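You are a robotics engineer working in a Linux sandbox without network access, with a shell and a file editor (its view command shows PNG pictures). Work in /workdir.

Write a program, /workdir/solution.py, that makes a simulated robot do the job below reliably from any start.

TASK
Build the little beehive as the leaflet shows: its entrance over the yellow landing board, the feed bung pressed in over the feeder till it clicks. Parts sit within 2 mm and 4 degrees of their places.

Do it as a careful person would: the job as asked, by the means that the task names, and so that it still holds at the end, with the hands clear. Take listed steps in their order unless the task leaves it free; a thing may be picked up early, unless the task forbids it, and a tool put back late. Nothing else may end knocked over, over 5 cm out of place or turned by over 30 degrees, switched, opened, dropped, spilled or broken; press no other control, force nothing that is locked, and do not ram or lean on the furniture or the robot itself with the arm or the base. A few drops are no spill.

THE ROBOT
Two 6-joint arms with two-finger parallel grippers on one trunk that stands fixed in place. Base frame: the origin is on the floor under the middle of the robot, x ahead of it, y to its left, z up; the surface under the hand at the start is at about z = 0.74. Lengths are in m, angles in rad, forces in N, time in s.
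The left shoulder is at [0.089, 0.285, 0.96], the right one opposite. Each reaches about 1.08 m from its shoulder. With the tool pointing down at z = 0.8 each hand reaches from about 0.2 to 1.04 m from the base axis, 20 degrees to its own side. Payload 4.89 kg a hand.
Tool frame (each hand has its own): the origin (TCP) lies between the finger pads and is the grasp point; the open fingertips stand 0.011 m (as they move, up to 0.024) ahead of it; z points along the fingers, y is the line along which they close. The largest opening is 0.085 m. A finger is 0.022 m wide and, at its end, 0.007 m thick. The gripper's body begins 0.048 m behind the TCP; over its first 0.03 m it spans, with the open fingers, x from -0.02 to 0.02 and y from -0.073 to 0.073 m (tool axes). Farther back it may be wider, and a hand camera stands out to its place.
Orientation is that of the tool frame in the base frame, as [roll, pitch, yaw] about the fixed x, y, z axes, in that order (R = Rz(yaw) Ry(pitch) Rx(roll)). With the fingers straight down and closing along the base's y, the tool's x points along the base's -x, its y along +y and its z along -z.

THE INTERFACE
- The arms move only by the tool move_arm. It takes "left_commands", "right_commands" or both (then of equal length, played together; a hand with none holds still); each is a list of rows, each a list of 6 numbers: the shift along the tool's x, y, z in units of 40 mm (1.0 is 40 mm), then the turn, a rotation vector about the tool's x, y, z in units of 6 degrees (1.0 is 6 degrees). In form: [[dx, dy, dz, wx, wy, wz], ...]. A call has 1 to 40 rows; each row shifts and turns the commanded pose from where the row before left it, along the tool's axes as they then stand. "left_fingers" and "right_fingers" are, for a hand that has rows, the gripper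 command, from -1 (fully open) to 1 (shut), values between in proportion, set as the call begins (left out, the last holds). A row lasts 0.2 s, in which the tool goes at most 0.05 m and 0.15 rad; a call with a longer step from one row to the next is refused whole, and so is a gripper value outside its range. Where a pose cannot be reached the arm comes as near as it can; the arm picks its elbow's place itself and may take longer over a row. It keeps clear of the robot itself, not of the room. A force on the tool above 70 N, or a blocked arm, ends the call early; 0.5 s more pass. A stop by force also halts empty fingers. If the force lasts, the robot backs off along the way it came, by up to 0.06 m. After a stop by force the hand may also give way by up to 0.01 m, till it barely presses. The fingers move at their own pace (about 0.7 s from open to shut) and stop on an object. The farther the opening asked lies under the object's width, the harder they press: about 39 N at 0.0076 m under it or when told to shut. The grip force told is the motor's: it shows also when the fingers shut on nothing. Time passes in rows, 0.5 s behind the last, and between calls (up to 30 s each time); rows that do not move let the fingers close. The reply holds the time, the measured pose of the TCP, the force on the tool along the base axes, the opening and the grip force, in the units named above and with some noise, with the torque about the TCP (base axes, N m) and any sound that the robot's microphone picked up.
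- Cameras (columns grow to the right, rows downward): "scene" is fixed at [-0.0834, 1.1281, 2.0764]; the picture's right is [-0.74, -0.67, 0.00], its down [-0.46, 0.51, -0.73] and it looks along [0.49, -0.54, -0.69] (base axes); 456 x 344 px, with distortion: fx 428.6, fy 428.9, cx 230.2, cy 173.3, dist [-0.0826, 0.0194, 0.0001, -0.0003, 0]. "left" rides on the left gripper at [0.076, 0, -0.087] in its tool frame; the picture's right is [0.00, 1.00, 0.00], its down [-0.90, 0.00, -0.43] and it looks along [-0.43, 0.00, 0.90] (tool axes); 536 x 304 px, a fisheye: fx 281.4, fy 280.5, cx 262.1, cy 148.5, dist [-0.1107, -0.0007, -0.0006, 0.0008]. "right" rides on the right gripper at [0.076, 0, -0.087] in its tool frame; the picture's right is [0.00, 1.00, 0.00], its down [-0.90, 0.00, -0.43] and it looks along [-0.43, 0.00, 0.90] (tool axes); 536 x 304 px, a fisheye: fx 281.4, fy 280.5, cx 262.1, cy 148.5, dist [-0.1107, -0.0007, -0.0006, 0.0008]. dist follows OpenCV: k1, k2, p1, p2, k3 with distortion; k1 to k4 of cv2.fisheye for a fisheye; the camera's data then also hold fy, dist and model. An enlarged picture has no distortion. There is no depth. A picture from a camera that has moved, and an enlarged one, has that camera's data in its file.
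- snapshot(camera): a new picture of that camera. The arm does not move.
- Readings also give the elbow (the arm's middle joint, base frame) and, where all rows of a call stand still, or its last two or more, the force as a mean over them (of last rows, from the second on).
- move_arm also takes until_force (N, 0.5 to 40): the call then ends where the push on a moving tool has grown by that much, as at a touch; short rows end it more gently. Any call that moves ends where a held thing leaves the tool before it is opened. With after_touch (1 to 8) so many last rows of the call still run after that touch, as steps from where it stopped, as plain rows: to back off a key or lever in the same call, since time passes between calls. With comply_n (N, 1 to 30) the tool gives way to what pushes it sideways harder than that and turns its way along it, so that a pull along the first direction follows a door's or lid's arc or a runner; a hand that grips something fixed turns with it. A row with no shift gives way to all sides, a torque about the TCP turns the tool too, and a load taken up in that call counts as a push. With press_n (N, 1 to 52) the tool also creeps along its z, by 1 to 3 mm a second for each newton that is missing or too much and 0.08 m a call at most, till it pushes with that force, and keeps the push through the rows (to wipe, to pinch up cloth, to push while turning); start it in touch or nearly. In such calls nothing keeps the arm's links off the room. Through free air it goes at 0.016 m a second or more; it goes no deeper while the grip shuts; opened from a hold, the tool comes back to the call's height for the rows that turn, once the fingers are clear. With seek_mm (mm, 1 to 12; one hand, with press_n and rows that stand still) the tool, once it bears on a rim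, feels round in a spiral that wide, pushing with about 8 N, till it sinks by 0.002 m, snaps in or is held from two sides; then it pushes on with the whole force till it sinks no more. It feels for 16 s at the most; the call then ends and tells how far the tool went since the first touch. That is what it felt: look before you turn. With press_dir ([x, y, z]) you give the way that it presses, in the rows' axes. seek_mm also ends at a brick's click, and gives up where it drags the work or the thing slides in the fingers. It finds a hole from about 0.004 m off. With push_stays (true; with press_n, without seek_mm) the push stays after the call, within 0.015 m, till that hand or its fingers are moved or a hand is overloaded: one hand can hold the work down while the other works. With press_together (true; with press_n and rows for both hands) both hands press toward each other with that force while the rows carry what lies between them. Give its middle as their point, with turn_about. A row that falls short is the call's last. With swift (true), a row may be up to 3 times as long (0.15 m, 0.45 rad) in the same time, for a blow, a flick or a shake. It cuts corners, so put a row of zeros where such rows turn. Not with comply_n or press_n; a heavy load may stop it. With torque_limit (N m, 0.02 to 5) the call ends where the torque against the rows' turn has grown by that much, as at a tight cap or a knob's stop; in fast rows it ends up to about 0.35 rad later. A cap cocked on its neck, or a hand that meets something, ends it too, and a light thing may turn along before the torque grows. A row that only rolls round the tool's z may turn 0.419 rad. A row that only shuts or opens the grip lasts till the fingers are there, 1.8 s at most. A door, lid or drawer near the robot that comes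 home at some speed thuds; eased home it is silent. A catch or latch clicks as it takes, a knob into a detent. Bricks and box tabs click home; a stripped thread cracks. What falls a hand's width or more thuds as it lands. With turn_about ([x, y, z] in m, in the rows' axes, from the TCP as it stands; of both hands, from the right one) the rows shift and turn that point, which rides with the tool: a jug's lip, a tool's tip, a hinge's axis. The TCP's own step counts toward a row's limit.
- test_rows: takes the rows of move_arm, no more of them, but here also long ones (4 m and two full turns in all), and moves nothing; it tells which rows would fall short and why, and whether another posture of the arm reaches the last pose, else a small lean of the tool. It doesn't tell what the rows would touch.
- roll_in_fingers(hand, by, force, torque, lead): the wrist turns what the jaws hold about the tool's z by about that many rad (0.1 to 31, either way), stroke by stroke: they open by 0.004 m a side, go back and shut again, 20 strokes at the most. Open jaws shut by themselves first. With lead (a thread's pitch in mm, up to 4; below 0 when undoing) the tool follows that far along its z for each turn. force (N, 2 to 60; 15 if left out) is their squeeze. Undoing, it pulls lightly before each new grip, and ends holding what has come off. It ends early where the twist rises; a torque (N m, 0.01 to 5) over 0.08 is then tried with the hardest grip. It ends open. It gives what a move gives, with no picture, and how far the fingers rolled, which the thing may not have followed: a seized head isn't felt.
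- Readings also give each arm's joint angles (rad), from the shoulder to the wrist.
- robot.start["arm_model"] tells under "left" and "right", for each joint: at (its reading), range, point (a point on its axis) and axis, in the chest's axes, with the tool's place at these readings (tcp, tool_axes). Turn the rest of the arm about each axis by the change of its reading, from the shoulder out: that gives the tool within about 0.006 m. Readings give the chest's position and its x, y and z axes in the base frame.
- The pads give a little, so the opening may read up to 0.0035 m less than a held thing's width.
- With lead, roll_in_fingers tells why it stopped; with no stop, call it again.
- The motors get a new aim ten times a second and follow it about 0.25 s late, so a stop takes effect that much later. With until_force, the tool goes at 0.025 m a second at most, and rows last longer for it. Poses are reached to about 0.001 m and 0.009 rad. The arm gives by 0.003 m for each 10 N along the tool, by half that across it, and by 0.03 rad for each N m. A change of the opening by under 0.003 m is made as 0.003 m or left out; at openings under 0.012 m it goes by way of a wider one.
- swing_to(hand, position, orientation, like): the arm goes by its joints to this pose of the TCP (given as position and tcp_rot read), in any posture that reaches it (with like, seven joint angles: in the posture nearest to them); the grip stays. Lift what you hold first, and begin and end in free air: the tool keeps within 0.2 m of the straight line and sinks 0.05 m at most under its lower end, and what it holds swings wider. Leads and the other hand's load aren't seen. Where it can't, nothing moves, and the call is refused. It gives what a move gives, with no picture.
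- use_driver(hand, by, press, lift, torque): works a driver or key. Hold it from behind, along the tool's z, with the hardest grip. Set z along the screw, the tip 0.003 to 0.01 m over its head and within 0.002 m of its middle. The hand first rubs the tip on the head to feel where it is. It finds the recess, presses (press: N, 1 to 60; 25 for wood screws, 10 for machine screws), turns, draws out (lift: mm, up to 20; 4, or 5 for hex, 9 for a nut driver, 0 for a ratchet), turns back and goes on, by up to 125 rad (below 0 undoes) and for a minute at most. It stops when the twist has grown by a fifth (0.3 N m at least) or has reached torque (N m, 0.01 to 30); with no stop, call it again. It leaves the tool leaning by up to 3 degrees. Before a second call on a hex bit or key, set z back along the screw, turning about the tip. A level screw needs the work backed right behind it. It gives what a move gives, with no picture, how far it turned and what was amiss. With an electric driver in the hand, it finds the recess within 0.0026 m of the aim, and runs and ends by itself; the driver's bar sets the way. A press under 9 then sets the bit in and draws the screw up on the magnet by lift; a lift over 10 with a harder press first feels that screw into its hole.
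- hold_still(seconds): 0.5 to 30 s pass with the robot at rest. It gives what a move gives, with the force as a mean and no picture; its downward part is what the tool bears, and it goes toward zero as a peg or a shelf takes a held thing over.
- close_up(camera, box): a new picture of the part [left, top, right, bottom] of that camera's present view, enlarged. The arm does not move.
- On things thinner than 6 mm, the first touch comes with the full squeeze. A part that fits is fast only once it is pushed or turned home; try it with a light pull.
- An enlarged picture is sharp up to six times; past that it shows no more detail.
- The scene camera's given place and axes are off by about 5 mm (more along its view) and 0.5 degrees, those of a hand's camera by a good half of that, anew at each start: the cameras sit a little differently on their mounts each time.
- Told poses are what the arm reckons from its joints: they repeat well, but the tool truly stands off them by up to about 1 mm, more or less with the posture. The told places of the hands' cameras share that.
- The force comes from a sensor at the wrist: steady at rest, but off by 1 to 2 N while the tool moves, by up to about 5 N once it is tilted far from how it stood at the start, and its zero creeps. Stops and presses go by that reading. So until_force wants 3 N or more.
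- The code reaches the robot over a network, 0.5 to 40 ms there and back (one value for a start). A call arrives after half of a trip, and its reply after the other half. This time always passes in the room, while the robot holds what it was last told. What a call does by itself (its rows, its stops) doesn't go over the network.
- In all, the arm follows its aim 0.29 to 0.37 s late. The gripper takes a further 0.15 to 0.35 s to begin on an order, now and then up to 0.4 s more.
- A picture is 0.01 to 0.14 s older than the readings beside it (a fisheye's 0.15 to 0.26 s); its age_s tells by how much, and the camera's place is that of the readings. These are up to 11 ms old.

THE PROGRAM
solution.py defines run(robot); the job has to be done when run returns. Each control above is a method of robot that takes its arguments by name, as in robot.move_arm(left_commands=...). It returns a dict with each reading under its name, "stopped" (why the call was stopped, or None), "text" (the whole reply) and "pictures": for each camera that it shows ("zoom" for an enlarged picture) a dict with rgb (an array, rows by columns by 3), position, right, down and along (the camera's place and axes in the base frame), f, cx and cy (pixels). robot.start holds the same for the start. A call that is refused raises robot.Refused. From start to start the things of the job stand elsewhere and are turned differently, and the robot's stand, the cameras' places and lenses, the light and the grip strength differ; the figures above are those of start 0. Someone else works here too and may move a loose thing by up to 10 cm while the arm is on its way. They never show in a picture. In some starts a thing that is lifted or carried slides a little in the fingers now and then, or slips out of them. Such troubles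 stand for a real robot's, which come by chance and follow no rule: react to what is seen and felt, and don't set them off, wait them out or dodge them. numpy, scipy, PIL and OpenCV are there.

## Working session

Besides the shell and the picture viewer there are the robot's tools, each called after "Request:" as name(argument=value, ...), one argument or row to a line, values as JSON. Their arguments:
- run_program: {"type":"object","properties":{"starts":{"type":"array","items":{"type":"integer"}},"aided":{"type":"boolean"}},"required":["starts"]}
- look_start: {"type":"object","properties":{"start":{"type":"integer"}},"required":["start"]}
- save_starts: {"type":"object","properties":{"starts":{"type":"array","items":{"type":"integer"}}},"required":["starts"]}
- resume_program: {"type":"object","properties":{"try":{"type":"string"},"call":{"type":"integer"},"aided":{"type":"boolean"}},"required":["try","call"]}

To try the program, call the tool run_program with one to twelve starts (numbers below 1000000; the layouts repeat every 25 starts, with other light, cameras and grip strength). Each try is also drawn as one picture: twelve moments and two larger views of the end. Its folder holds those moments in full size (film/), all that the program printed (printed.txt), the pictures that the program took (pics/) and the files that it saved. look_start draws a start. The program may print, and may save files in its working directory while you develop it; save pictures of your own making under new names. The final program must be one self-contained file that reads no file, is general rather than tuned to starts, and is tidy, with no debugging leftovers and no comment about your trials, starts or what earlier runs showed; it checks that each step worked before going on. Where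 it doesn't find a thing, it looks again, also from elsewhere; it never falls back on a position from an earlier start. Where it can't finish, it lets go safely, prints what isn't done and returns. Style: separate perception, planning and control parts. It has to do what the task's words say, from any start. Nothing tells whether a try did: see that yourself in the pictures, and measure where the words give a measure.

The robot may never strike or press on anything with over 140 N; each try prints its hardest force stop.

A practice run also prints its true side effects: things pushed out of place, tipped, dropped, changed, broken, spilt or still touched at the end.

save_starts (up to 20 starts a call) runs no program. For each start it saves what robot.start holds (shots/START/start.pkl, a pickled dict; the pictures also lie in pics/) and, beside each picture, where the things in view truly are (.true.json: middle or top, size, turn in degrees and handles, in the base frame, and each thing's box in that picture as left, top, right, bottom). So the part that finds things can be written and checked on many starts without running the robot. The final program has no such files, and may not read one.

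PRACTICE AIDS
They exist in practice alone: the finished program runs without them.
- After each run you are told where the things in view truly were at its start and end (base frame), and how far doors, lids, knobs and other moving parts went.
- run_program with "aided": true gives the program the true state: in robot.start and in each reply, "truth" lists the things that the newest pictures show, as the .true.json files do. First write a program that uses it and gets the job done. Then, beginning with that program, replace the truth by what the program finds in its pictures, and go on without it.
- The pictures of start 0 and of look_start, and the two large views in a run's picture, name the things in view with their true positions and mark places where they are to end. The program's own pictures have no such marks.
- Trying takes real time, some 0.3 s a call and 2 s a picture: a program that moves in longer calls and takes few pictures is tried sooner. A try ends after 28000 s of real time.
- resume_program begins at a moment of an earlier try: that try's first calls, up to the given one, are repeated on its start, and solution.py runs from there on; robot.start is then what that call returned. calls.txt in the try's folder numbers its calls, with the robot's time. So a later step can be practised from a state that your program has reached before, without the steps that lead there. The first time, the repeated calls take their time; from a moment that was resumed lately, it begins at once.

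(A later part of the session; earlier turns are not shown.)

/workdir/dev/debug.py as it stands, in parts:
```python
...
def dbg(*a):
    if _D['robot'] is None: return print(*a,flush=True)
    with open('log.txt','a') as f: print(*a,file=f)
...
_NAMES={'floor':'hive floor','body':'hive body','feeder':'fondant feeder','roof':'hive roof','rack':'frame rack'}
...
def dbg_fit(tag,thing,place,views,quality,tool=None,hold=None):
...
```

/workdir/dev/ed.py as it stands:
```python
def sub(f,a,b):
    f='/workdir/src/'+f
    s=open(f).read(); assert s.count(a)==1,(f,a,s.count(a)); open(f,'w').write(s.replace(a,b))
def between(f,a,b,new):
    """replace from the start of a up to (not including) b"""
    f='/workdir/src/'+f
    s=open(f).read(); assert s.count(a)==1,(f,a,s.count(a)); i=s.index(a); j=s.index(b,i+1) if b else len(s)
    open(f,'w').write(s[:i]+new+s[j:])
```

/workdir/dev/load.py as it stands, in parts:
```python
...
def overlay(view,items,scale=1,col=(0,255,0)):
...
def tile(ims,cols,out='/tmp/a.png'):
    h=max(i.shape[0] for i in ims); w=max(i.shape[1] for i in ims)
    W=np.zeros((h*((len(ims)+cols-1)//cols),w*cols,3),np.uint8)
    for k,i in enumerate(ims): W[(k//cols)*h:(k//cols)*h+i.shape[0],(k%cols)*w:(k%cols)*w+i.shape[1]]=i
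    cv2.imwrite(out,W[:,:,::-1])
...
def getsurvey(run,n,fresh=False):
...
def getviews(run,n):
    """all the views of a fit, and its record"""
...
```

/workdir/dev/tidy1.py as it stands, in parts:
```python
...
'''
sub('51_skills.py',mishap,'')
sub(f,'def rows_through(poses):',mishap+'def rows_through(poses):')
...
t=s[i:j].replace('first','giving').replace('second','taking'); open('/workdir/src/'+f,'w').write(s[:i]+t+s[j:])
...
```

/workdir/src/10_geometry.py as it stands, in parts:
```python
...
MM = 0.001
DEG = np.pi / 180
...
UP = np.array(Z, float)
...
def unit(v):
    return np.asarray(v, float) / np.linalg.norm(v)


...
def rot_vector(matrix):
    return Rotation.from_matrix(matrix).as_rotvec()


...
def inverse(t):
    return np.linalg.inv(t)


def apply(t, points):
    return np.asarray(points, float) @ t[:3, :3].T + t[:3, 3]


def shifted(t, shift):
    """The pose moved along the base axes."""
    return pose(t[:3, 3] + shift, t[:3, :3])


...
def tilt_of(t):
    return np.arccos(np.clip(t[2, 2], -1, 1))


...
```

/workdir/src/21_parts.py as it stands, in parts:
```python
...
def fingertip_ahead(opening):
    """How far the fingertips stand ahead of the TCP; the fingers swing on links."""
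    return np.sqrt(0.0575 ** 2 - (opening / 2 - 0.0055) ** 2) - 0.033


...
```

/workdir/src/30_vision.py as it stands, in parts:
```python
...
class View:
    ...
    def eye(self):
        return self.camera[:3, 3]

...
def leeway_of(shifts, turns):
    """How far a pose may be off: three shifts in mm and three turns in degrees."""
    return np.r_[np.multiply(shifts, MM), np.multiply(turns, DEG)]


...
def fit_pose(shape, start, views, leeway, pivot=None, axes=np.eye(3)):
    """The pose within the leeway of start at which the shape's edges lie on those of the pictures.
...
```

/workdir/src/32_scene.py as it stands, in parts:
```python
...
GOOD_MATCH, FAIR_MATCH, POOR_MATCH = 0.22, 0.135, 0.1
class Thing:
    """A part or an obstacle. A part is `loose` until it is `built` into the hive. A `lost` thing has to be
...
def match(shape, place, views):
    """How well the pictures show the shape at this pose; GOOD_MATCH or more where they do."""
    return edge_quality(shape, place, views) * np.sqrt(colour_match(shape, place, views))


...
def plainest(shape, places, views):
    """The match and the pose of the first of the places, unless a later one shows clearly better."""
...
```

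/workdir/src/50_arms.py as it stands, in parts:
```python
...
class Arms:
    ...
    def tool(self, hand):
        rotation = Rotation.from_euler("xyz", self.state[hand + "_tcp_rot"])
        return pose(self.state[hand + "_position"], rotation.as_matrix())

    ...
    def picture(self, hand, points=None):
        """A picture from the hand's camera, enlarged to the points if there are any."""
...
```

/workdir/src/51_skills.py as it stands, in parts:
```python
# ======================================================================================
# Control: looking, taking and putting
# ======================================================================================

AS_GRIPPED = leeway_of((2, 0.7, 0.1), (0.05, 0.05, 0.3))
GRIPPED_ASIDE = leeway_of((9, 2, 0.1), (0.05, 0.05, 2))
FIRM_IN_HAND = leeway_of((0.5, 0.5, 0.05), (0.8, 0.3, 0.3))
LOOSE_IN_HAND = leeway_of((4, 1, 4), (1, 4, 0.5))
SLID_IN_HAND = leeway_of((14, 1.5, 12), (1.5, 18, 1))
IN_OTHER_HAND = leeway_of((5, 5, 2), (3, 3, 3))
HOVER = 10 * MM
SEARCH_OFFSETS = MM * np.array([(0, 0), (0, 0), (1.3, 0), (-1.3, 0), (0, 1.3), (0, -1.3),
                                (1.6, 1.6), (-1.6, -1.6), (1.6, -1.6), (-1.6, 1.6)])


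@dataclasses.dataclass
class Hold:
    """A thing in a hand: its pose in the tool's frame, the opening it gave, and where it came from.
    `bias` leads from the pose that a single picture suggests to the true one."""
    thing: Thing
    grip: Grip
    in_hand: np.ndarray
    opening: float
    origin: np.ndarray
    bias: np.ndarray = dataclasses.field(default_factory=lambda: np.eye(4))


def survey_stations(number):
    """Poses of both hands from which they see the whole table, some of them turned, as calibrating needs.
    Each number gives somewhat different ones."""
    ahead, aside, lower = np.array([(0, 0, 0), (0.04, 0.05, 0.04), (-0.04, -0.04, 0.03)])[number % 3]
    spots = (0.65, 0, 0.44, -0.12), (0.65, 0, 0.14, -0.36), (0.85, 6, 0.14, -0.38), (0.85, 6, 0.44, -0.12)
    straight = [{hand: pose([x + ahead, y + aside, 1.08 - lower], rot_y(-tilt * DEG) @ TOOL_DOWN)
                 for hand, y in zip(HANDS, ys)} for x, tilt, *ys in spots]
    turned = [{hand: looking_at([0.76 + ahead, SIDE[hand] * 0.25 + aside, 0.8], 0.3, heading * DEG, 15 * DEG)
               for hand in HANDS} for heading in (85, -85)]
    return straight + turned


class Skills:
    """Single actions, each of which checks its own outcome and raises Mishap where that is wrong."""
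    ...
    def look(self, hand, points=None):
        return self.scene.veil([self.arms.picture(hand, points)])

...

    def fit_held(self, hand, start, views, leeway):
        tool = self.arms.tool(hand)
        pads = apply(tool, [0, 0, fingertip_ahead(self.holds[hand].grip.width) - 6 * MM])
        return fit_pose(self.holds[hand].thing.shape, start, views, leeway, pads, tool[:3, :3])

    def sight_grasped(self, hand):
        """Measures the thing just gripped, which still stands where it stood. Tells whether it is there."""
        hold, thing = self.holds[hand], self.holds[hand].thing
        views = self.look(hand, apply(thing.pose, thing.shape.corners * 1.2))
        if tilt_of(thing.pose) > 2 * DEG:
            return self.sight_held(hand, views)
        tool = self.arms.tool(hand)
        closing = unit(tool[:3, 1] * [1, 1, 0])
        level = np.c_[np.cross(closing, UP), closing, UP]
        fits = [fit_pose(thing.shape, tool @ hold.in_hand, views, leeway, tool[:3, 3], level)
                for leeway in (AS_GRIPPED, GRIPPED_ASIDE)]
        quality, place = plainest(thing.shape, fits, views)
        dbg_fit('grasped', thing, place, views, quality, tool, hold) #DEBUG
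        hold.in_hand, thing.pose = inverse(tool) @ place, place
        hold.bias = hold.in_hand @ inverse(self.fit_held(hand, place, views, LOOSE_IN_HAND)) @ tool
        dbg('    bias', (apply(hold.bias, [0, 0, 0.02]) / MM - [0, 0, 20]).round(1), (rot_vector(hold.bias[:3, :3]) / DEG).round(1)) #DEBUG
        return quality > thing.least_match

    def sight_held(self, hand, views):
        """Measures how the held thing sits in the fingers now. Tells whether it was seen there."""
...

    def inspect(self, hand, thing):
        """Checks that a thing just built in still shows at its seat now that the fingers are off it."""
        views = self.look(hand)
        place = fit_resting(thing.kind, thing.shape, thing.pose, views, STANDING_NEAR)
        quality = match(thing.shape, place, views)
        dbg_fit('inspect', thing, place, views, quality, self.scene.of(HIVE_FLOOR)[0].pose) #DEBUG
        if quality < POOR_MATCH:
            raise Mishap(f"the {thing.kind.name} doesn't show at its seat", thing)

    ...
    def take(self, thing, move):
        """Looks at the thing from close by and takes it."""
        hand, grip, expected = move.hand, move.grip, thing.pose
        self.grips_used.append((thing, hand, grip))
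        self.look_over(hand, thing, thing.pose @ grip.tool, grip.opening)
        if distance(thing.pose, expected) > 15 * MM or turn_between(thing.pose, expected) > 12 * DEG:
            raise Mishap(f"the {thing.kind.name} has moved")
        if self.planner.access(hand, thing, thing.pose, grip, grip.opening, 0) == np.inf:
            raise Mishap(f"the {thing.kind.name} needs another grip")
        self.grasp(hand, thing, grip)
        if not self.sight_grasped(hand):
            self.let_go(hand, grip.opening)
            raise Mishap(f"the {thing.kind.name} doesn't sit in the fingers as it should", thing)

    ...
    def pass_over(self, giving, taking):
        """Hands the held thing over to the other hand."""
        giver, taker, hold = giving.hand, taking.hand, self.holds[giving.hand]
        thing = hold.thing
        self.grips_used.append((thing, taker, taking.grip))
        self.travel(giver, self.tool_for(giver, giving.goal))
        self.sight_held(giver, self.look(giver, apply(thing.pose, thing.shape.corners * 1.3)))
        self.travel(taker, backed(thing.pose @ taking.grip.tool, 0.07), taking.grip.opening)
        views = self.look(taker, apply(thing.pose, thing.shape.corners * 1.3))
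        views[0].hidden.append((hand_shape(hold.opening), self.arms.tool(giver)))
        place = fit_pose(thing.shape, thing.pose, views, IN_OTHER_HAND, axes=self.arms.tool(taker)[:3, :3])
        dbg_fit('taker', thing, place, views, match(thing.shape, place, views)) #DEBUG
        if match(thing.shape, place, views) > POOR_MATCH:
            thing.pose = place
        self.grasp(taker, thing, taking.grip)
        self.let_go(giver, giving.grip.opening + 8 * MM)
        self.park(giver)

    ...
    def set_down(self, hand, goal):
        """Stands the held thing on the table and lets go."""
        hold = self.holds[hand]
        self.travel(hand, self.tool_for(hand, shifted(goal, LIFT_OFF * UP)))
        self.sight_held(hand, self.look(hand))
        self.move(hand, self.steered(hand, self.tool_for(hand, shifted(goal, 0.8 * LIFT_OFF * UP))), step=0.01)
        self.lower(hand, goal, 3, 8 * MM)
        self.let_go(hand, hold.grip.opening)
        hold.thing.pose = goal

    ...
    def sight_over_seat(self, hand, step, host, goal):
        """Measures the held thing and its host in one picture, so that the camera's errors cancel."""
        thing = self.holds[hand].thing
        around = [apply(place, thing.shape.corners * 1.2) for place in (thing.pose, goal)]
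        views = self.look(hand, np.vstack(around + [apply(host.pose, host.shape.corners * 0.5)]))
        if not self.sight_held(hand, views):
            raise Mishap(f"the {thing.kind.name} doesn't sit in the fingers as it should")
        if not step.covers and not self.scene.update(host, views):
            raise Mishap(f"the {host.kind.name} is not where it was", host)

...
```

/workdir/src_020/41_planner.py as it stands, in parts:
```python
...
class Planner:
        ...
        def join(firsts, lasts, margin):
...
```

View /tmp/a.png

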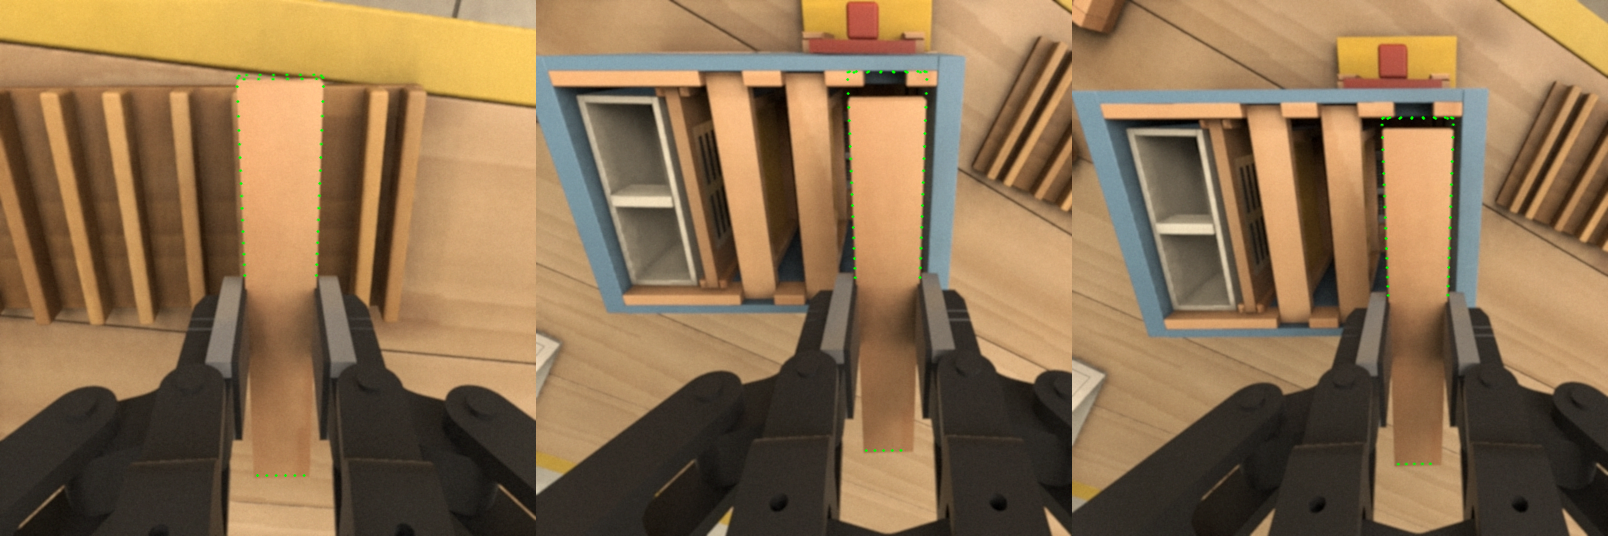

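```bash
cd /workdir/dev; cat > hh.py <<'EOF'
# offline: for every recorded hold, compute candidate fits for the first 'held' picture(s) and store them
from load import *
import re
def true_centre(d,kind,c):
    ts=[t for t in (d['truth'] or []) if t['name']==_NAMES.get(kind.name,kind.name)]
    if not ts: return None
    return np.array(min(ts,key=lambda t:np.linalg.norm(t['centre']-c))['centre'])
def level_axes(tool):
    closing=tool[:3,1]; h=unit(np.cross(closing,UP)); return np.c_[h,closing,np.cross(h,closing)]
def records(runs):
    for run in runs:
        last=None
        for l in open(f'/workdir/runs/{run}/log.txt'):
            m=re.match(r'  #(\d+) (\S+)',l)
            if l.startswith(('MISHAP','DROP')): last=None
            if not m: continue
            if m[2]=='grasped': last=int(m[1])
            elif m[2]=='held' and last: yield run,int(m[1]),last; last=None
if __name__=='__main__':
    out=[]
    for run,n,g in records(sys.argv[2:]):
        vs,kind,before,after,d=getviews(run,n); v=vs[0]; tool=v.tool; H=d['hold']; shape=kind.shape
        if not H: continue
        c=true_centre(d,kind,apply(before,shape.centre))
        if c is None: continue
        pads=apply(tool,[0,0,fingertip_ahead(H['width'])-6*MM]); L=level_axes(tool); A=tool[:3,:3]
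        plain=tool@H['in_hand']; exp=tool@inverse(H['bias'])@H['in_hand']; fix=tool@H['bias']@inverse(tool)
        F={}
        F['firm']=fit_pose(shape,exp,vs,FIRM_IN_HAND,pads,A)
        F['plain']=fit_pose(shape,plain,vs,FIRM_IN_HAND,pads,A)
        F['loose']=fit_pose(shape,exp,vs,LOOSE_IN_HAND,pads,A)
        F['slid']=fit_pose(shape,fit_pose(shape,exp,vs,SLID_IN_HAND,pads,A),vs,LOOSE_IN_HAND,pads,A)
        F['turn']=fit_pose(shape,exp,vs,leeway_of((0.5,0.8,0.5),(0.8,3,0.4)),pads,L)
        F['sag']=fit_pose(shape,shifted(exp,-7*MM*L[:,2]),vs,leeway_of((0.5,0.8,9),(0.8,2.5,0.4)),pads,L)
        out.append(dict(run=run,n=n,kind=kind.name,centre=shape.centre,c=c,plain=plain,fix=fix,pads=pads,L=L,eye=v.eye,F=F,q={k:match(shape,f,vs) for k,f in F.items()}))
    pickle.dump(out,open(sys.argv[1],'wb'))
EOF
time (python3 hh.py /tmp/h1.pkl 017_start26 017_start28 017_start29 017_start30 018_start31 018_start32 018_start34 & python3 hh.py /tmp/h2.pkl 019_start35 020_start36 021_start37 021_start38 021_start39 021_start41; wait)
```

```text
Traceback (most recent call last):
  File "/workdir/dev/hh.py", line 24, in <module>
    c=true_centre(d,kind,apply(before,shape.centre))
  File "/workdir/dev/hh.py", line 5, in true_centre
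    ts=[t for t in (d['truth'] or []) if t['name']==_NAMES.get(kind.name,kind.name)]
                                                    ^^^^^^
NameError: name '_NAMES' is not defined
Traceback (most recent call last):
  File "/workdir/dev/hh.py", line 24, in <module>
    c=true_centre(d,kind,apply(before,shape.centre))
  File "/workdir/dev/hh.py", line 5, in true_centre
    ts=[t for t in (d['truth'] or []) if t['name']==_NAMES.get(kind.name,kind.name)]
                                                    ^^^^^^
NameError: name '_NAMES' is not defined

real	0m0.998s
user	0m1.684s
sys	0m0.137s
```

```bash
cd /workdir/dev; sed -i 's/^import re$/import re\nfrom load import _NAMES/' hh.py
time (OMP_NUM_THREADS=1 python3 hh.py /tmp/h1.pkl 017_start26 017_start28 017_start29 017_start30 018_start31 018_start32 018_start34 & OMP_NUM_THREADS=1 python3 hh.py /tmp/h2.pkl 019_start35 020_start36 021_start37 021_start38 021_start39 021_start41; wait)
cat > hh2.py <<'EOF'
from load import *
R=pickle.load(open('/tmp/h1.pkl','rb'))+pickle.load(open('/tmp/h2.pkl','rb'))
def pick(r,order,k=1.07,c=0.025):
    best=(-9,None)
    for o in order:
        o,kk,cc=(o,k,c) if isinstance(o,str) else o
        if r['q'][o]>kk*best[0]+cc: best=(r['q'][o],o)
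    return best[1]
def posed(r,o): return r['F'][o] if o=='plain' else r['fix']@r['F'][o]
def along_sight(r,p,w=0.054):
    d=apply(p@inverse(r['plain']),r['pads'])-r['pads']; u=unit(apply(p,r['centre'])-r['eye']); h=r['L'][:,0]
    return shifted(p,-u*(d@h)*(u@h)/((u@h)**2+w))
def report(name,f,show=2.0):
    E=np.array([r['L'].T@(apply(f(r)[0],r['centre'])-r['c'])/MM for r in R]); a=np.abs(E)
    print(f'{name:22s} rms h {np.sqrt((E[:,0]**2).mean()):.2f} y {np.sqrt((E[:,1]**2).mean()):.2f} z {np.sqrt((E[:,2]**2).mean()):.2f} | h>1.2 {(a[:,0]>1.2).sum()} h>2 {(a[:,0]>2).sum()} z>2 {(a[:,2]>2).sum()} z>3 {(a[:,2]>3).sum()} of {len(R)}')
    if show<9:
        for r,e in zip(R,E):
            if abs(e[0])>show or abs(e[2])>2.5: print('   ',r['run'][-2:],r['n'],r['kind'],f(r)[1],e.round(1),' '.join(f'{k[:4]} {v:.2f}' for k,v in r['q'].items()))
def V(order,sight=False,**k):
    def f(r):
        o=pick(r,order,**k); p=posed(r,o); return (along_sight(r,p) if sight else p),o
    return f
if __name__=='__main__':
    report('unchanged',lambda r:(r['plain'],''),9)
    report('current',V(['firm','loose','slid']))
    report('current+sight',V(['firm','loose','slid'],1),9)
    report('firm turn sag',V(['firm','turn','sag']),9)
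    report('firm plain turn sag',V(['firm','plain','turn','sag']),9)
    report('firm sag +sight',V(['firm','sag'],1),9)
    report('firm turn sag +sight',V(['firm','turn','sag'],1),9)
    report('f p t sag +sight',V(['firm','plain','turn','sag'],1),9)
    report('f p t sag slid +sight',V(['firm','plain','turn','sag',('slid',1.3,0.05)],1))
EOF
python3 hh2.py
```

```text
unchanged              rms h 0.67 y 0.61 z 1.95 | h>1.2 9 h>2 0 z>2 16 z>3 15 of 162
current                rms h 0.87 y 0.55 z 0.71 | h>1.2 16 h>2 3 z>2 3 z>3 1 of 162
    32 28 division board slid [-2.  -0.8  4.2] firm 0.42 plai 0.42 loos 0.44 slid 0.49 turn 0.44 sag 0.45
    37 38 feeder loose [-0.5  0.4 -2.9] firm 0.22 plai 0.21 loos 0.47 slid 0.52 turn 0.25 sag 0.25
    37 63 feed bung slid [-4.   0.4  2.5] firm 0.30 plai 0.32 loos 0.33 slid 0.36 turn 0.31 sag 0.31
    41 52 wax frame slid [-4.4  1.   2. ] firm 0.59 plai 0.44 loos 0.63 slid 0.73 turn 0.61 sag 0.64
current+sight          rms h 0.72 y 0.55 z 0.84 | h>1.2 14 h>2 1 z>2 3 z>3 2 of 162
firm turn sag          rms h 0.73 y 0.56 z 0.64 | h>1.2 14 h>2 1 z>2 2 z>3 1 of 162
firm plain turn sag    rms h 0.73 y 0.56 z 0.64 | h>1.2 14 h>2 1 z>2 2 z>3 1 of 162
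firm sag +sight        rms h 0.70 y 0.55 z 0.61 | h>1.2 13 h>2 0 z>2 1 z>3 0 of 162
firm turn sag +sight   rms h 0.70 y 0.56 z 0.70 | h>1.2 12 h>2 0 z>2 3 z>3 2 of 162
f p t sag +sight       rms h 0.70 y 0.57 z 0.71 | h>1.2 12 h>2 0 z>2 3 z>3 2 of 162
f p t sag slid +sight  rms h 0.71 y 0.56 z 0.71 | h>1.2 12 h>2 1 z>2 3 z>3 2 of 162
    32 46 wax frame turn [1.  0.6 4. ] firm 0.49 plai 0.49 loos 0.53 slid 0.67 turn 0.60 sag 0.67
    37 38 feeder slid [-2.   0.4 -0.8] firm 0.22 plai 0.21 loos 0.47 slid 0.52 turn 0.25 sag 0.25
    39 18 body turn [1.8 1.6 3.3] firm 0.25 plai 0.25 loos 0.41 slid 0.40 turn 0.36 sag 0.40
real	0m48.007s
user	1m23.640s
sys	0m2.917s
```

```bash
cd /workdir/dev; python3 - <<'EOF'
from hh2 import *
report('f sag slid',V(['firm','sag',('slid',1.3,0.05)],1),1.6)
report('f sag loose slid',V(['firm','sag',('loose',1.3,0.05),('slid',1.3,0.05)],1),9)
for w in (0.02,0.1,0.2):
    def f(r):
        o=pick(r,['firm','sag',('slid',1.3,0.05)]); return along_sight(r,posed(r,o),w),o
    report(f'w {w}',f,9)
import collections
for k in sorted({r['kind'] for r in R}):
    f=V(['firm','sag',('slid',1.3,0.05)],1)
    E=np.array([r['L'].T@(apply(f(r)[0],r['centre'])-r['c'])/MM for r in R if r['kind']==k]); print(k,len(E),E.mean(0).round(1),E.std(0).round(1))
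EOF
cd ../runs; for r in 021*; do grep -h "lowered" $r/log.txt | awk '{printf "%s/%s ", $3, $5}'; echo; done
```

```text
f sag slid             rms h 0.71 y 0.55 z 0.62 | h>1.2 13 h>2 1 z>2 1 z>3 0 of 162
    34 6 mesh screen firm [ 1.7 -0.1  0.4] firm 0.45 plai 0.35 loos 0.44 slid 0.45 turn 0.45 sag 0.45
    37 3 feeder firm [-1.6 -0.9  0. ] firm 0.54 plai 0.28 loos 0.55 slid 0.55 turn 0.55 sag 0.54
    37 38 feeder slid [-2.   0.4 -0.8] firm 0.22 plai 0.21 loos 0.47 slid 0.52 turn 0.25 sag 0.25
    38 3 mesh screen sag [ 1.6 -0.5 -0.3] firm 0.12 plai 0.25 loos 0.45 slid 0.44 turn 0.32 sag 0.44
    39 18 body sag [ 1.6  0.2 -0.2] firm 0.25 plai 0.25 loos 0.41 slid 0.40 turn 0.36 sag 0.40
f sag loose slid       rms h 0.71 y 0.55 z 0.62 | h>1.2 13 h>2 1 z>2 1 z>3 0 of 162
w 0.02                 rms h 0.71 y 0.55 z 0.64 | h>1.2 12 h>2 1 z>2 3 z>3 0 of 162
w 0.1                  rms h 0.71 y 0.55 z 0.60 | h>1.2 14 h>2 0 z>2 0 z>3 0 of 162
w 0.2                  rms h 0.71 y 0.55 z 0.58 | h>1.2 12 h>2 0 z>2 0 z>3 0 of 162
body 13 [ 0.4  0.1 -0.3] [0.5 0.5 0.4]
cell plug 9 [ 0.1  0.2 -0.1] [0.5 0.5 0.4]
crown board 13 [-0.   0.1 -0. ] [0.5 0.4 0.4]
division board 12 [0.1 0.2 0.2] [0.6 0.4 0.3]
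feed bung 10 [ 0.3  0.2 -0.6] [0.4 0.4 0.5]
feeder 24 [-0.7 -0.  -0.4] [0.6 0.8 0.3]
floor 13 [-0.2 -0.  -0.2] [0.5 0.5 0.4]
mesh screen 24 [0.8 0.1 0.1] [0.5 0.4 0.3]
roof 10 [ 0.2 -0.1 -0.7] [0.6 0.6 0.5]
wax frame 34 [0.2 0.2 0.2] [0.6 0.5 0.9]
0.1/6, -0.3/6, 0.3/51, 0.4/104, -2.2/104, -0.3/88, 1.8/88, -0.2/88, 0.3/4, 13.2/11, 13.2/11, 12.8/11, 12.9/11, 13.0/11, 12.8/11, 13.3/11, 13.6/11, 13.0/11, 12.9/11, 7.0/11, 7.6/11, 7.6/11, 0.7/11, 0.4/19, -0.0/22, 
0.1/6, -1.2/6, 0.4/51, -0.1/104, 103.8/104, 103.6/104, 103.7/104, 0.3/104, 1.2/88, 1.0/88, 0.2/88, 0.7/4, 1.0/11, -0.2/19, -0.6/22, 
0.6/6, 0.4/6, -0.1/51, -0.3/104, -0.2/104, 1.0/88, 0.8/88, 0.9/88, -0.5/4, 0.7/11, -0.6/19, -0.3/22, 
0.4/6, 0.3/6, 0.3/51, 0.2/104, 103.6/104, 104.0/104, 104.0/104, 0.2/104, -1.0/88, 1.9/88, 6.3/88, 7.6/88, 6.3/88, 5.8/88, 3.2/88, -0.3/88, 0.6/4, 1.4/11, 0.1/19, 0.2/22, 
```

```bash
cd /workdir/dev; cat > e9.py <<'EOF'
from ed import *
open('/workdir/src/33_hold.py','w').write('''# ======================================================================================
# Perception: how a thing sits in the fingers
# ======================================================================================

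AS_GRIPPED = leeway_of((2, 0.7, 0.1), (0.05, 0.05, 0.3))
GRIPPED_ASIDE = leeway_of((9, 2, 0.1), (0.05, 0.05, 2))
FIRM_IN_HAND = leeway_of((0.5, 0.5, 0.05), (0.8, 0.3, 0.3))
SLID_DOWN = leeway_of((0.5, 0.8, 9), (0.8, 2.5, 0.4))
LOOSE_IN_HAND = leeway_of((4, 1, 4), (1, 4, 0.5))
SLID_ANYHOW = leeway_of((14, 1.5, 12), (1.5, 18, 1))
IN_OTHER_HAND = leeway_of((5, 5, 2), (3, 3, 3))


def level_axes(tool):
    """Level across the fingers' closing line, level along it, and up."""
    closing = unit(tool[:3, 1] * [1, 1, 0])
    return np.c_[np.cross(closing, UP), closing, UP]


@dataclasses.dataclass
class Hold:
    """A thing in a hand: its pose in the tool's frame, the opening it gave, and where it came from.

    One picture tells badly how far off a thing is. It is `gauged` once it has been measured in the fingers while
    still standing at a known height; `bias` then leads from the pose that a picture suggests to the true one."""
    thing: Thing
    grip: Grip
    in_hand: np.ndarray
    opening: float
    origin: np.ndarray
    gauged: bool = False
    bias: np.ndarray = dataclasses.field(default_factory=lambda: np.eye(4))

    def gauge(self, tool, views):
        """Measures the thing just gripped, which still stands where it stood. Tells whether it is there."""
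        thing = self.thing
        if tilt_of(thing.pose) > 2 * DEG:
            return self.measure(tool, views)
        fits = [fit_pose(thing.shape, tool @ self.in_hand, views, leeway, tool[:3, 3], level_axes(tool))
                for leeway in (AS_GRIPPED, GRIPPED_ASIDE)]
        quality, place = plainest(thing.shape, fits, views)
        dbg_fit('grasped', thing, place, views, quality, tool, self) #DEBUG
        self.in_hand, thing.pose, self.gauged = inverse(tool) @ place, place, True
        self.bias = self.in_hand @ inverse(self._fit(tool, place, views, LOOSE_IN_HAND)) @ tool
        dbg('    bias', (apply(self.bias, [0, 0, 0.02]) / MM - [0, 0, 20]).round(1), (rot_vector(self.bias[:3, :3]) / DEG).round(1)) #DEBUG
        return quality > thing.least_match

    def measure(self, tool, views):
        """Measures how the thing sits in the fingers now. Tells whether it was seen there."""
        shape, expected = self.thing.shape, tool @ inverse(self.bias) @ self.in_hand
        firm = self._fit(tool, expected, views, FIRM_IN_HAND)
        free = self._fit(tool, self._fit(tool, expected, views, SLID_ANYHOW), views, LOOSE_IN_HAND)
        if self.gauged:
            slid = fit_pose(shape, shifted(expected, -7 * MM * UP), views, SLID_DOWN, self._pads(tool), level_axes(tool))
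            quality, place = plainest(shape, [firm, slid], views)
            if match(shape, free, views) > 1.3 * quality + 0.05:
                quality, place = match(shape, free, views), free
            tag = 'held' + ''.join(' %.2f%s' % (match(shape, f, views), '*' * (f is place)) for f in (firm, slid, free)) #DEBUG
            place = self._in_line(tool, tool @ self.bias @ inverse(tool) @ place, views[0].eye)
        else:
            loose = self._fit(tool, expected, views, LOOSE_IN_HAND)
            quality, place = plainest(shape, [firm, loose, free], views)
            tag = 'held' + ''.join(' %.2f%s' % (match(shape, f, views), '+' * (f is place)) for f in (firm, loose, free)) #DEBUG
        dbg_fit(tag, self.thing, place, views, quality, tool, self) #DEBUG
        if quality > POOR_MATCH:
            self.in_hand, self.thing.pose = inverse(tool) @ place, place
        return quality > POOR_MATCH

    def _pads(self, tool):
        return apply(tool, [0, 0, fingertip_ahead(self.grip.width) - 6 * MM])

    def _fit(self, tool, start, views, leeway):
        return fit_pose(self.thing.shape, start, views, leeway, self._pads(tool), tool[:3, :3])

    def _in_line(self, tool, place, eye):
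        """The pose moved along the line of sight so as to take back most of any level shift between the pads.
        Things slide down in the fingers, not sideways."""
        pads, level = self._pads(tool), level_axes(tool)[:, 0]
        sideways = (apply(place @ inverse(tool @ self.in_hand), pads) - pads) @ level
        sight = unit(apply(place, self.thing.shape.centre) - eye)
        return shifted(place, -sight * sideways * (sight @ level) / ((sight @ level) ** 2 + 0.15))


''')
f='51_skills.py'
between(f,'AS_GRIPPED = ','HOVER = ','')
between(f,'@dataclasses.dataclass\nclass Hold:','def survey_stations','')
between(f,'    def fit_held(self','    def inspect(self','''    def sight_held(self, hand, points=None):
        """Measures how the held thing sits in the fingers now. Tells whether it was seen there."""
        views = self.look(hand, points)
        return self.holds[hand].measure(self.arms.tool(hand), views)

''')
sub(f,'''        if not self.sight_grasped(hand):
''','''        views = self.look(hand, apply(thing.pose, thing.shape.corners * 1.2))
        if not self.holds[hand].gauge(self.arms.tool(hand), views):
''')
sub(f,'self.sight_held(giver, self.look(giver, apply(thing.pose, thing.shape.corners * 1.3)))','self.sight_held(giver, apply(thing.pose, thing.shape.corners * 1.3))')
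s=open('/workdir/src/'+f).read().replace('self.sight_held(hand, self.look(hand))','self.sight_held(hand)'); open('/workdir/src/'+f,'w').write(s)
sub(f,'if not self.sight_held(hand, views):','if not self.holds[hand].measure(self.arms.tool(hand), views):')
EOF
python3 e9.py; cd ..; ./build.sh; grep -n "sight_held\|sight_grasped\|fit_held\|SLID_IN" src/*.py | cut -c1-140; cd dev; cat > hh3.py <<'EOF'
from hh import *
import types,load
E=[]
for run,n,g in records(['021_start37','021_start41']):
    vs,kind,before,after,d=getviews(run,n); H=d['hold']; tool=vs[0].tool
    c=true_centre(d,kind,apply(before,kind.shape.centre))
    th=Thing(kind,before); th.shape=kind.shape
    h=Hold(th,types.SimpleNamespace(width=H['width']),H['in_hand'],0,None,True,H['bias']); ok=h.measure(tool,vs)
    E.append(level_axes(tool).T@(apply(th.pose,kind.shape.centre)-c)/MM)
print(len(E),np.abs(E).max(0).round(1),np.std(E,0).round(2))
EOF
python3 hh3.py
```

```text
src/51_skills.py:104:    def sight_held(self, hand, points=None):
src/51_skills.py:178:        self.sight_held(giver, apply(thing.pose, thing.shape.corners * 1.3))
src/51_skills.py:223:        self.sight_held(hand)
src/51_skills.py:247:            self.sight_held(hand)
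28 [1.7 1.2 1.6] [0.77 0.55 0.57]
```

Request:
run_program(
  starts=[40,42,43,44,45,46],
  aided=true,
)

```text
start 40: the program ran to its end; ended at 943 s after 463 calls; force stops 0; side effects: none; picture: runs/022_start40/film.png
truly, at the start (base frame, m): hive floor middle [0.899, -0.038, 0.75], turned 57.0 degrees; mesh screen middle [0.697, -0.14, 0.749], turned -114.0 degrees; hive body middle [1.003, 0.231, 0.795], turned -2.0 degrees; entrance slide middle [0.792, 0.365, 0.759], turned -32.0 degrees; division board middle [0.795, 0.172, 0.796], turned -74.0 degrees; wax frame middle [0.758, 0.305, 0.788], turned -74.0 degrees; wax frame middle [0.77, 0.261, 0.788], turned -74.0 degrees; wax frame middle [0.783, 0.216, 0.788], turned -74.0 degrees; fondant feeder middle [0.681, 0.063, 0.788], turned 1.0 degrees; crown board middle [0.723, -0.322, 0.755], turned -86.0 degrees; cell plug middle [0.713, -0.536, 0.757], turned 132.0 degrees; hive roof middle [0.907, -0.353, 0.764], turned -94.0 degrees; feed bung middle [0.656, -0.473, 0.753], turned -83.0 degrees; frame rack middle [0.771, 0.257, 0.751], turned -74.0 degrees; bung block middle [0.745, -0.475, 0.752], turned -90.0 degrees
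truly, at the end (base frame, m): hive floor middle [0.777, 0.004, 0.75], turned -15.0 degrees; mesh screen middle [0.756, 0.029, 0.763], turned 165.0 degrees; hive body middle [0.78, 0.018, 0.809], turned -15.0 degrees; entrance slide middle [0.712, -0.041, 0.791], turned -15.0 degrees; division board middle [0.817, 0.014, 0.808], turned -15.0 degrees; wax frame middle [0.722, 0.04, 0.817], turned -15.0 degrees; wax frame middle [0.757, 0.03, 0.817], turned -15.0 degrees; wax frame middle [0.791, 0.021, 0.817], turned -15.0 degrees; fondant feeder middle [0.845, 0.006, 0.808], turned -15.0 degrees; crown board middle [0.782, 0.023, 0.875], turned -15.0 degrees; cell plug middle [0.74, 0.034, 0.87], turned 148.0 degrees; hive roof middle [0.782, 0.023, 0.892], turned -14.0 degrees; feed bung middle [0.84, 0.008, 0.875], turned -67.0 degrees; bung block middle [0.745, -0.475, 0.752], turned -90.0 degrees
Trying again, as the fingers missed the body
Trying again, as the body has moved
The hive is built.

start 42: the program ran to its end; ended at 954 s after 451 calls; force stops 0; side effects: none; picture: runs/022_start42/film.png
truly, at the start (base frame, m): hive floor middle [0.815, -0.029, 0.75], turned -81.0 degrees; mesh screen middle [0.66, -0.122, 0.749], turned 90.0 degrees; hive body middle [1.085, 0.122, 0.795], turned -34.0 degrees; entrance slide middle [0.675, 0.372, 0.745], turned -147.0 degrees; division board middle [0.779, 0.206, 0.796], turned -118.0 degrees; wax frame middle [0.843, 0.329, 0.788], turned -118.0 degrees; wax frame middle [0.822, 0.288, 0.788], turned -118.0 degrees; wax frame middle [0.8, 0.247, 0.788], turned -118.0 degrees; fondant feeder middle [0.669, 0.01, 0.788], turned -169.0 degrees; crown board middle [0.69, -0.315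, 0.755], turned -90.0 degrees; cell plug middle [0.593, -0.456, 0.757], turned 155.0 degrees; hive roof middle [0.869, -0.349, 0.764], turned -100.0 degrees; feed bung middle [0.611, -0.521, 0.753], turned -71.0 degrees; bung block middle [0.695, -0.475, 0.752], turned -90.0 degrees; frame rack middle [0.82, 0.284, 0.751], turned -118.0 degrees
truly, at the end (base frame, m): hive floor middle [0.701, 0.04, 0.75], turned -90.0 degrees; mesh screen middle [0.72, 0.065, 0.763], turned 89.0 degrees; hive body middle [0.715, 0.04, 0.809], turned -90.0 degrees; entrance slide middle [0.641, 0.091, 0.791], turned -90.0 degrees; division board middle [0.721, 0.003, 0.808], turned -90.0 degrees; wax frame middle [0.722, 0.102, 0.817], turned -90.0 degrees; wax frame middle [0.721, 0.067, 0.817], turned -90.0 degrees; wax frame middle [0.72, 0.03, 0.817], turned -90.0 degrees; fondant feeder middle [0.721, -0.024, 0.808], turned -89.0 degrees; crown board middle [0.721, 0.04, 0.875], turned -91.0 degrees; cell plug middle [0.721, 0.084, 0.87], turned 153.0 degrees; hive roof middle [0.721, 0.04, 0.892], turned -91.0 degrees; feed bung middle [0.72, -0.02, 0.875], turned -72.0 degrees; bung block middle [0.695, -0.475, 0.752], turned -90.0 degrees
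Trying again, as the division board slipped out of the fingers
The hive is built.

start 43: the simulator could not run this start; take another

start 44: the program ran to its end; ended at 1150 s after 554 calls; force stops 0; side effects: none; picture: runs/022_start44/film.png
truly, at the start (base frame, m): hive floor middle [0.907, -0.029, 0.75], turned 146.0 degrees; mesh screen middle [0.715, -0.122, 0.749], turned -98.0 degrees; hive body middle [1.105, 0.187, 0.795], turned 179.0 degrees; entrance slide middle [0.875, 0.398, 0.745], turned 180.0 degrees; division board middle [0.735, 0.132, 0.796], turned -90.0 degrees; wax frame middle [0.735, 0.27, 0.788], turned -90.0 degrees; wax frame middle [0.735, 0.224, 0.788], turned -90.0 degrees; wax frame middle [0.735, 0.178, 0.788], turned -90.0 degrees; fondant feeder middle [0.695, 0.01, 0.788], turned -161.0 degrees; crown board middle [0.723, -0.298, 0.755], turned 85.0 degrees; cell plug middle [0.701, -0.516, 0.757], turned 45.0 degrees; hive roof middle [0.937, -0.297, 0.764], turned 9.0 degrees; feed bung middle [0.723, -0.566, 0.753], turned 2.0 degrees; bung block middle [0.745, -0.475, 0.752], turned -90.0 degrees; frame rack middle [0.735, 0.22, 0.751], turned -90.0 degrees
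truly, at the end (base frame, m): hive floor middle [0.759, -0.019, 0.75], turned 0.0 degrees; hive body middle [0.76, -0.005, 0.809], turned 0.0 degrees; entrance slide middle [0.709, -0.079, 0.791], turned 0.0 degrees; wax frame middle [0.734, 0.0, 0.817], turned 180.0 degrees; crown board middle [0.76, 0.0, 0.875], turned 0.0 degrees; cell plug middle [0.716, 0.0, 0.87], turned 46.0 degrees; hive roof middle [0.759, -0.001, 0.892], turned 0.0 degrees; feed bung middle [0.82, 0.0, 0.875], turned 2.0 degrees; bung block middle [0.745, -0.475, 0.752], turned -90.0 degrees; frame rack middle [0.735, 0.22, 0.751], turned -90.0 degrees
Trying again, as the fingers missed the mesh screen
Trying again, as the mesh screen has moved
Trying again, as the roof slipped out of the fingers
Trying again, as the roof slipped out of the fingers
The hive is built.

start 45: the program did not end by itself; ended at 413 s after 240 calls; force stops 0; side effects: none; picture: runs/022_start45/film.png
truly, at the start (base frame, m): hive floor middle [0.89, -0.012, 0.75], turned 39.0 degrees; mesh screen middle [0.633, -0.018, 0.749], turned 6.0 degrees; hive body middle [0.923, 0.353, 0.795], turned -81.0 degrees; entrance slide middle [0.74, 0.412, 0.745], turned 93.0 degrees; division board middle [0.694, 0.178, 0.796], turned -85.0 degrees; wax frame middle [0.683, 0.316, 0.788], turned -85.0 degrees; wax frame middle [0.687, 0.27, 0.788], turned -85.0 degrees; wax frame middle [0.691, 0.224, 0.788], turned -85.0 degrees; fondant feeder middle [0.691, 0.087, 0.788], turned -88.0 degrees; crown board middle [0.667, -0.28, 0.755], turned -91.0 degrees; cell plug middle [0.653, -0.493, 0.757], turned 173.0 degrees; hive roof middle [0.925, -0.365, 0.764], turned 84.0 degrees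; feed bung middle [0.769, -0.502, 0.753], turned 87.0 degrees; frame rack middle [0.687, 0.266, 0.751], turned -85.0 degrees; bung block middle [0.695, -0.425, 0.752], turned -90.0 degrees
truly, at the end (base frame, m): hive floor middle [0.711, -0.016, 0.75], turned 30.0 degrees; mesh screen middle [0.679, -0.013, 0.763], turned 30.0 degrees; hive body middle [0.704, -0.004, 0.809], turned 30.0 degrees; entrance slide middle [0.697, -0.093, 0.791], turned 29.0 degrees; division board middle [0.734, 0.019, 0.808], turned -150.0 degrees; wax frame middle [0.683, 0.315, 0.788], turned -85.0 degrees; wax frame middle [0.687, 0.27, 0.788], turned -85.0 degrees; wax frame middle [0.691, 0.224, 0.788], turned -85.0 degrees; fondant feeder middle [0.597, 0.109, 0.788], turned -108.0 degrees; crown board middle [0.667, -0.28, 0.755], turned -91.0 degrees; cell plug middle [0.653, -0.493, 0.757], turned 173.0 degrees; hive roof middle [0.925, -0.365, 0.764], turned 84.0 degrees; feed bung middle [0.769, -0.502, 0.753], turned 87.0 degrees; bung block middle [0.695, -0.425, 0.752], turned -90.0 degrees; frame rack middle [0.687, 0.266, 0.751], turned -85.0 degrees
Trying again, as the feeder is not where it was

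start 46: the simulator could not run this start; take another
```

```bash
cd /workdir/runs; ls -d 022*; ls 022_start45 | grep -v "^f[0-9]"; cat 022_start45/printed.txt | tail -20; tail -12 022_start45/log.txt | cut -c1-170; tail -5 022_start45/calls.txt | cut -c1-200; ls -l --time-style=full-iso 022_start45 | sort -k6,7 | tail -8 | cut -c30-; free -m; df -h /workdir | tail -1; dmesg 2>/dev/null | tail -3
```

```text
022_start40
022_start42
022_start43
022_start44
022_start45
022_start46
calls.txt
film
film.png
log.txt
moves.txt
pics
printed.txt
solution.py
survey1.pkl
survey2.pkl
Trying again, as the feeder is not where it was
  #28 held 0.54* 0.54 0.53 division board q0.54 d[-0.1  0.3 -0.4] r[-0.2  0.  -0. ] | err[-0.4 -1.   0.2] yaw -0.5 tilt 0
  #29 update body q0.51 d[-0.2  0.   0. ] r[ 0. -0.  0.] | err[ 0.7 -0.5 -0.1] yaw 0.6 tilt 0
  lowered: over 0.2 of 104, off [ 0.3 -0.4] F [0.9 0.1 1.1]
  #30 inspect division board q0.16 d[-0.8 -0.2  0. ] r[ 0.   0.  -0.1] | err[-1.3 -1.   0.4] yaw -0.5 tilt 0
STEP feeder right tilt 0 cost 0.4 t=346.5
  #31 update feeder q0.04 d[-9.1 96.1  0. ] r[ 0.  -0.  -1.6] | err[ -42.8 -486.5   -0. ] yaw -73.1 tilt 0
MISHAP the feeder is not where it was 356.7
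  fallen feeder heights [0] [0.03 0.04 0.04]
  #32 fallen h-0 tilt 0 feeder q0.04 d[ -1.1 -39.9  -0. ] r[-0.   0.  -0.9] | err[-3.480e+01 -6.226e+02 -1.000e-01] yaw -72.3 tilt 0
  group floor q0.35 moved [0.6 0.8 0. ]
  group rack q0.22 moved [ 0.6 -0.6  0.1]
  locate feed bung q0.06 (needs 0.33) [ 0.779 -0.054  0.74 ]
236 408.7 s move_arm
237 409.7 s hold_still
238 409.7 s snapshot
239 409.7 s snapshot
240 413.1 s move_arm
042 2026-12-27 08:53:12.452245918 +0000 f031.pkl
064 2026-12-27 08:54:06.457744127 +0000 f032.jpg
392 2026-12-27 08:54:06.487806736 +0000 f032.pkl
096 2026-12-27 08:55:18.003236081 +0000 pics
977 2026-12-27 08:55:27.519803097 +0000 moves.txt
185 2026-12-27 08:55:27.527803097 +0000 survey2.pkl
190 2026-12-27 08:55:36.727802684 +0000 log.txt
096 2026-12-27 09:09:54.211764175 +0000 film
               total        used        free      shared  buff/cache   available
Mem:            3984         374        3372          13         465        3610
Swap:              0           0           0
/dev/vda        252G  4.5G   77G   6% /
```

```bash
cd /workdir/runs; for r in 43 45 46; do echo == $r; grep -E "^(shift|drag|STEP|MISHAP|site)|fallen|locate|group" 022_start$r/log.txt | tail -n +1 | grep -v "locate.*needs 0.14" | cut -c1-120 | tail -22; done; grep -E "#[0-9]+ .*feeder" 022_start45/log.txt | cut -c1-140
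```

```text
== 43
site [0.76 0.  ] 0
shift feeder left to [0.845 0.425] cost 0.0
shift mesh screen left to [0.72 0.5 ] cost 0.3
shift floor left to [0.76 0.  ] cost 1.3
STEP mesh screen left tilt 0 cost 0.5 t=161.7
STEP body left tilt 15 cost 1.7 t=200.3
STEP entrance slide left tilt 10 cost 2.3 t=249.1
MISHAP the entrance slide is not where it was 261.5
  fallen entrance slide heights [0] [0.09 0.09 0.1  0.11 0.2  0.46]
  #21 fallen h-0 tilt 96 entrance slide q0.46 d[-0.8 -1.3  2.7] r[-38.   -9.1   5. ] | err[0.5 0.5 0.4] yaw 0.3 tilt 95
STEP entrance slide right tilt 10 cost 0.7 t=284.3
STEP division board left tilt 0 cost 0.6 t=404.2
STEP feeder left tilt 10 cost 0.3 t=459.1
STEP wax frame left tilt 0 cost 2.8 t=512.3
STEP wax frame left tilt 0 cost 1.7 t=567.5
STEP wax frame left tilt 0 cost 3.7 t=620.5
STEP crown board right tilt 0 cost 0.3 t=672.6
STEP feed bung right tilt 15 cost 1.7 t=735.3
== 45
site [0.7 0. ] 30
shift mesh screen left to [0.67  0.525] cost 0.0
shift floor left to [0.7 0. ] cost 0.4
STEP mesh screen left tilt 0 cost 0.6 t=124.6
STEP body left tilt 0 cost 0.4 t=163.3
STEP entrance slide right tilt 10 cost 0.5 t=211.3
STEP division board left tilt 0 cost 0.2 t=285.6
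STEP feeder right tilt 0 cost 0.4 t=346.5
MISHAP the feeder is not where it was 356.7
  fallen feeder heights [0] [0.03 0.04 0.04]
  #32 fallen h-0 tilt 0 feeder q0.04 d[ -1.1 -39.9  -0. ] r[-0.   0.  -0.9] | err[-3.480e+01 -6.226e+02 -1.000e-01] yaw 
  group floor q0.35 moved [0.6 0.8 0. ]
  group rack q0.22 moved [ 0.6 -0.6  0.1]
  locate feed bung q0.06 (needs 0.33) [ 0.779 -0.054  0.74 ]
== 46
  group rack q0.25 moved [-0.3 -0.3  0.1]
MISHAP the feeder is not to be seen 431.1
  fallen feeder heights [0] [0.03]
  #33 fallen h0 tilt 0 feeder q0.03 d[0.7 8.8 0. ] r[0. 0. 0.] | err[513.8 385.2 694. ] yaw -76.1 tilt 180
  group floor q0.36 moved [-0.1 -0.4 -0.2]
  group rack q0.25 moved [-0.1  0.4  0. ]
MISHAP the feeder is not to be seen 506.1
  fallen feeder heights [0] [0.02]
  #34 fallen h3 tilt 5 feeder q0.10 d[-3.1  6.3  7.3] r[ 4.2 -3.   0.2] | err[510.1 382.6 701.3] yaw -76.1 tilt 180
  group floor q0.31 moved [ 0.5 -0.1  0.1]
  group rack q0.27 moved [ 0.2 -0.6 -0. ]
STEP feeder left tilt 0 cost 0.6 t=583.4
MISHAP the feeder is not where it was 601.2
  fallen feeder heights [0] [0.03]
  #36 fallen h-0 tilt 0 feeder q0.03 d[-0.4 -7.3 -0. ] r[-0.  -0.   1.1] | err[512.9 368.6 694. ] yaw -75.6 tilt 180
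  group floor q0.35 moved [-0.1  0.5  0. ]
  group rack q0.26 moved [-0.2  0.   0. ]
MISHAP the feeder is not to be seen 669.9
  fallen feeder heights [0] [0.03]
  #37 fallen h-0 tilt 0 feeder q0.03 d[-0.3  8.4 -0. ] r[ 0.  -0.   0.5] | err[513.  384.3 694. ] yaw -76.2 tilt 180
  group floor q0.36 moved [-0.3 -0.5 -0. ]
  group rack q0.26 moved [0.2 0.3 0. ]
  #31 update feeder q0.04 d[-9.1 96.1  0. ] r[ 0.  -0.  -1.6] | err[ -42.8 -486.5   -0. ] yaw -73.1 tilt 0
  #32 fallen h-0 tilt 0 feeder q0.04 d[ -1.1 -39.9  -0. ] r[-0.   0.  -0.9] | err[-3.480e+01 -6.226e+02 -1.000e-01] yaw -72.3 tilt 0
```

```bash
cd /workdir/runs; for r in 45 46; do echo == $r; head -12 022_start$r/log.txt | cut -c1-120; done; grep -h "locate feeder" 0*/log.txt | head -40 | awk '{printf "%s ", $3}'; cd ../dev; python3 - <<'EOF'
from load import *
ims=[]
for r in ('022_start45','022_start46'):
    vs,sc=getsurvey(r,1,True)
    for k in (0,1,2,3,8,9): ims.append(overlay(vs[k],[],1))
tile(ims,3)
EOF
```

```text
== 45
  locate body q0.35 (needs 0.14) [0.928 0.354 0.74 ]
  locate roof q0.47 (needs 0.14) [ 0.926 -0.366  0.74 ]
  locate crown board q0.45 (needs 0.14) [ 0.667 -0.28   0.74 ]
  locate floor q0.38 (needs 0.14) [0.878 0.002 0.74 ]
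  locate feeder q0.14 (needs 0.14) [ 0.563 -0.474  0.74 ]
  locate mesh screen q0.43 (needs 0.14) [ 0.634 -0.018  0.74 ]
  locate feed bung q0.27 (needs 0.14) [ 0.769 -0.503  0.74 ]
  locate cell plug q0.36 (needs 0.14) [ 0.653 -0.494  0.74 ]
  locate entrance slide q0.17 (needs 0.14) [0.702 0.41  0.742]
  locate bung block q0.40 (needs 0.14) [ 0.695 -0.425  0.74 ]
cams [-0.7  1.  -3.9 -0.1  0.2  0.1] [-0.9 -2.   4.  -0.  -0.2 -0.1] 16 wall -0.72 real 206
site [0.7 0. ] 30
== 46
  locate body q0.39 (needs 0.14) [0.888 0.408 0.74 ]
  locate roof q0.55 (needs 0.14) [ 0.891 -0.204  0.74 ]
  locate crown board q0.46 (needs 0.14) [ 0.69  -0.115  0.74 ]
  locate floor q0.43 (needs 0.14) [0.853 0.165 0.74 ]
  locate feeder q0.21 (needs 0.14) [0.563 0.573 0.74 ]
  locate mesh screen q0.37 (needs 0.14) [0.673 0.087 0.74 ]
  locate feed bung q0.32 (needs 0.14) [ 0.724 -0.304  0.74 ]
  locate cell plug q0.38 (needs 0.14) [0.587 0.018 0.74 ]
  locate entrance slide q0.19 (needs 0.14) [0.634 0.573 0.741]
  locate bung block q0.50 (needs 0.14) [ 0.666 -0.27   0.74 ]
cams [-0.8  1.3  0.3 -0.1 -0.3  0. ] [-1.6  0.3  7.7 -0.4  0.2 -0.2] 16 wall -0.58 real 179
site [0.7 0.1] 90
q0.41 q0.29 q0.32 q0.29 q0.41 q0.33 q0.29 q0.36 q0.38 q0.38 q0.37 q0.39 q0.30 q0.29 q0.34 q0.30 q0.32 q0.40 q0.29 q0.38 q0.29 q0.36 q0.14 q0.21 q0.08 q0.07 q0.22 q0.08 
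```

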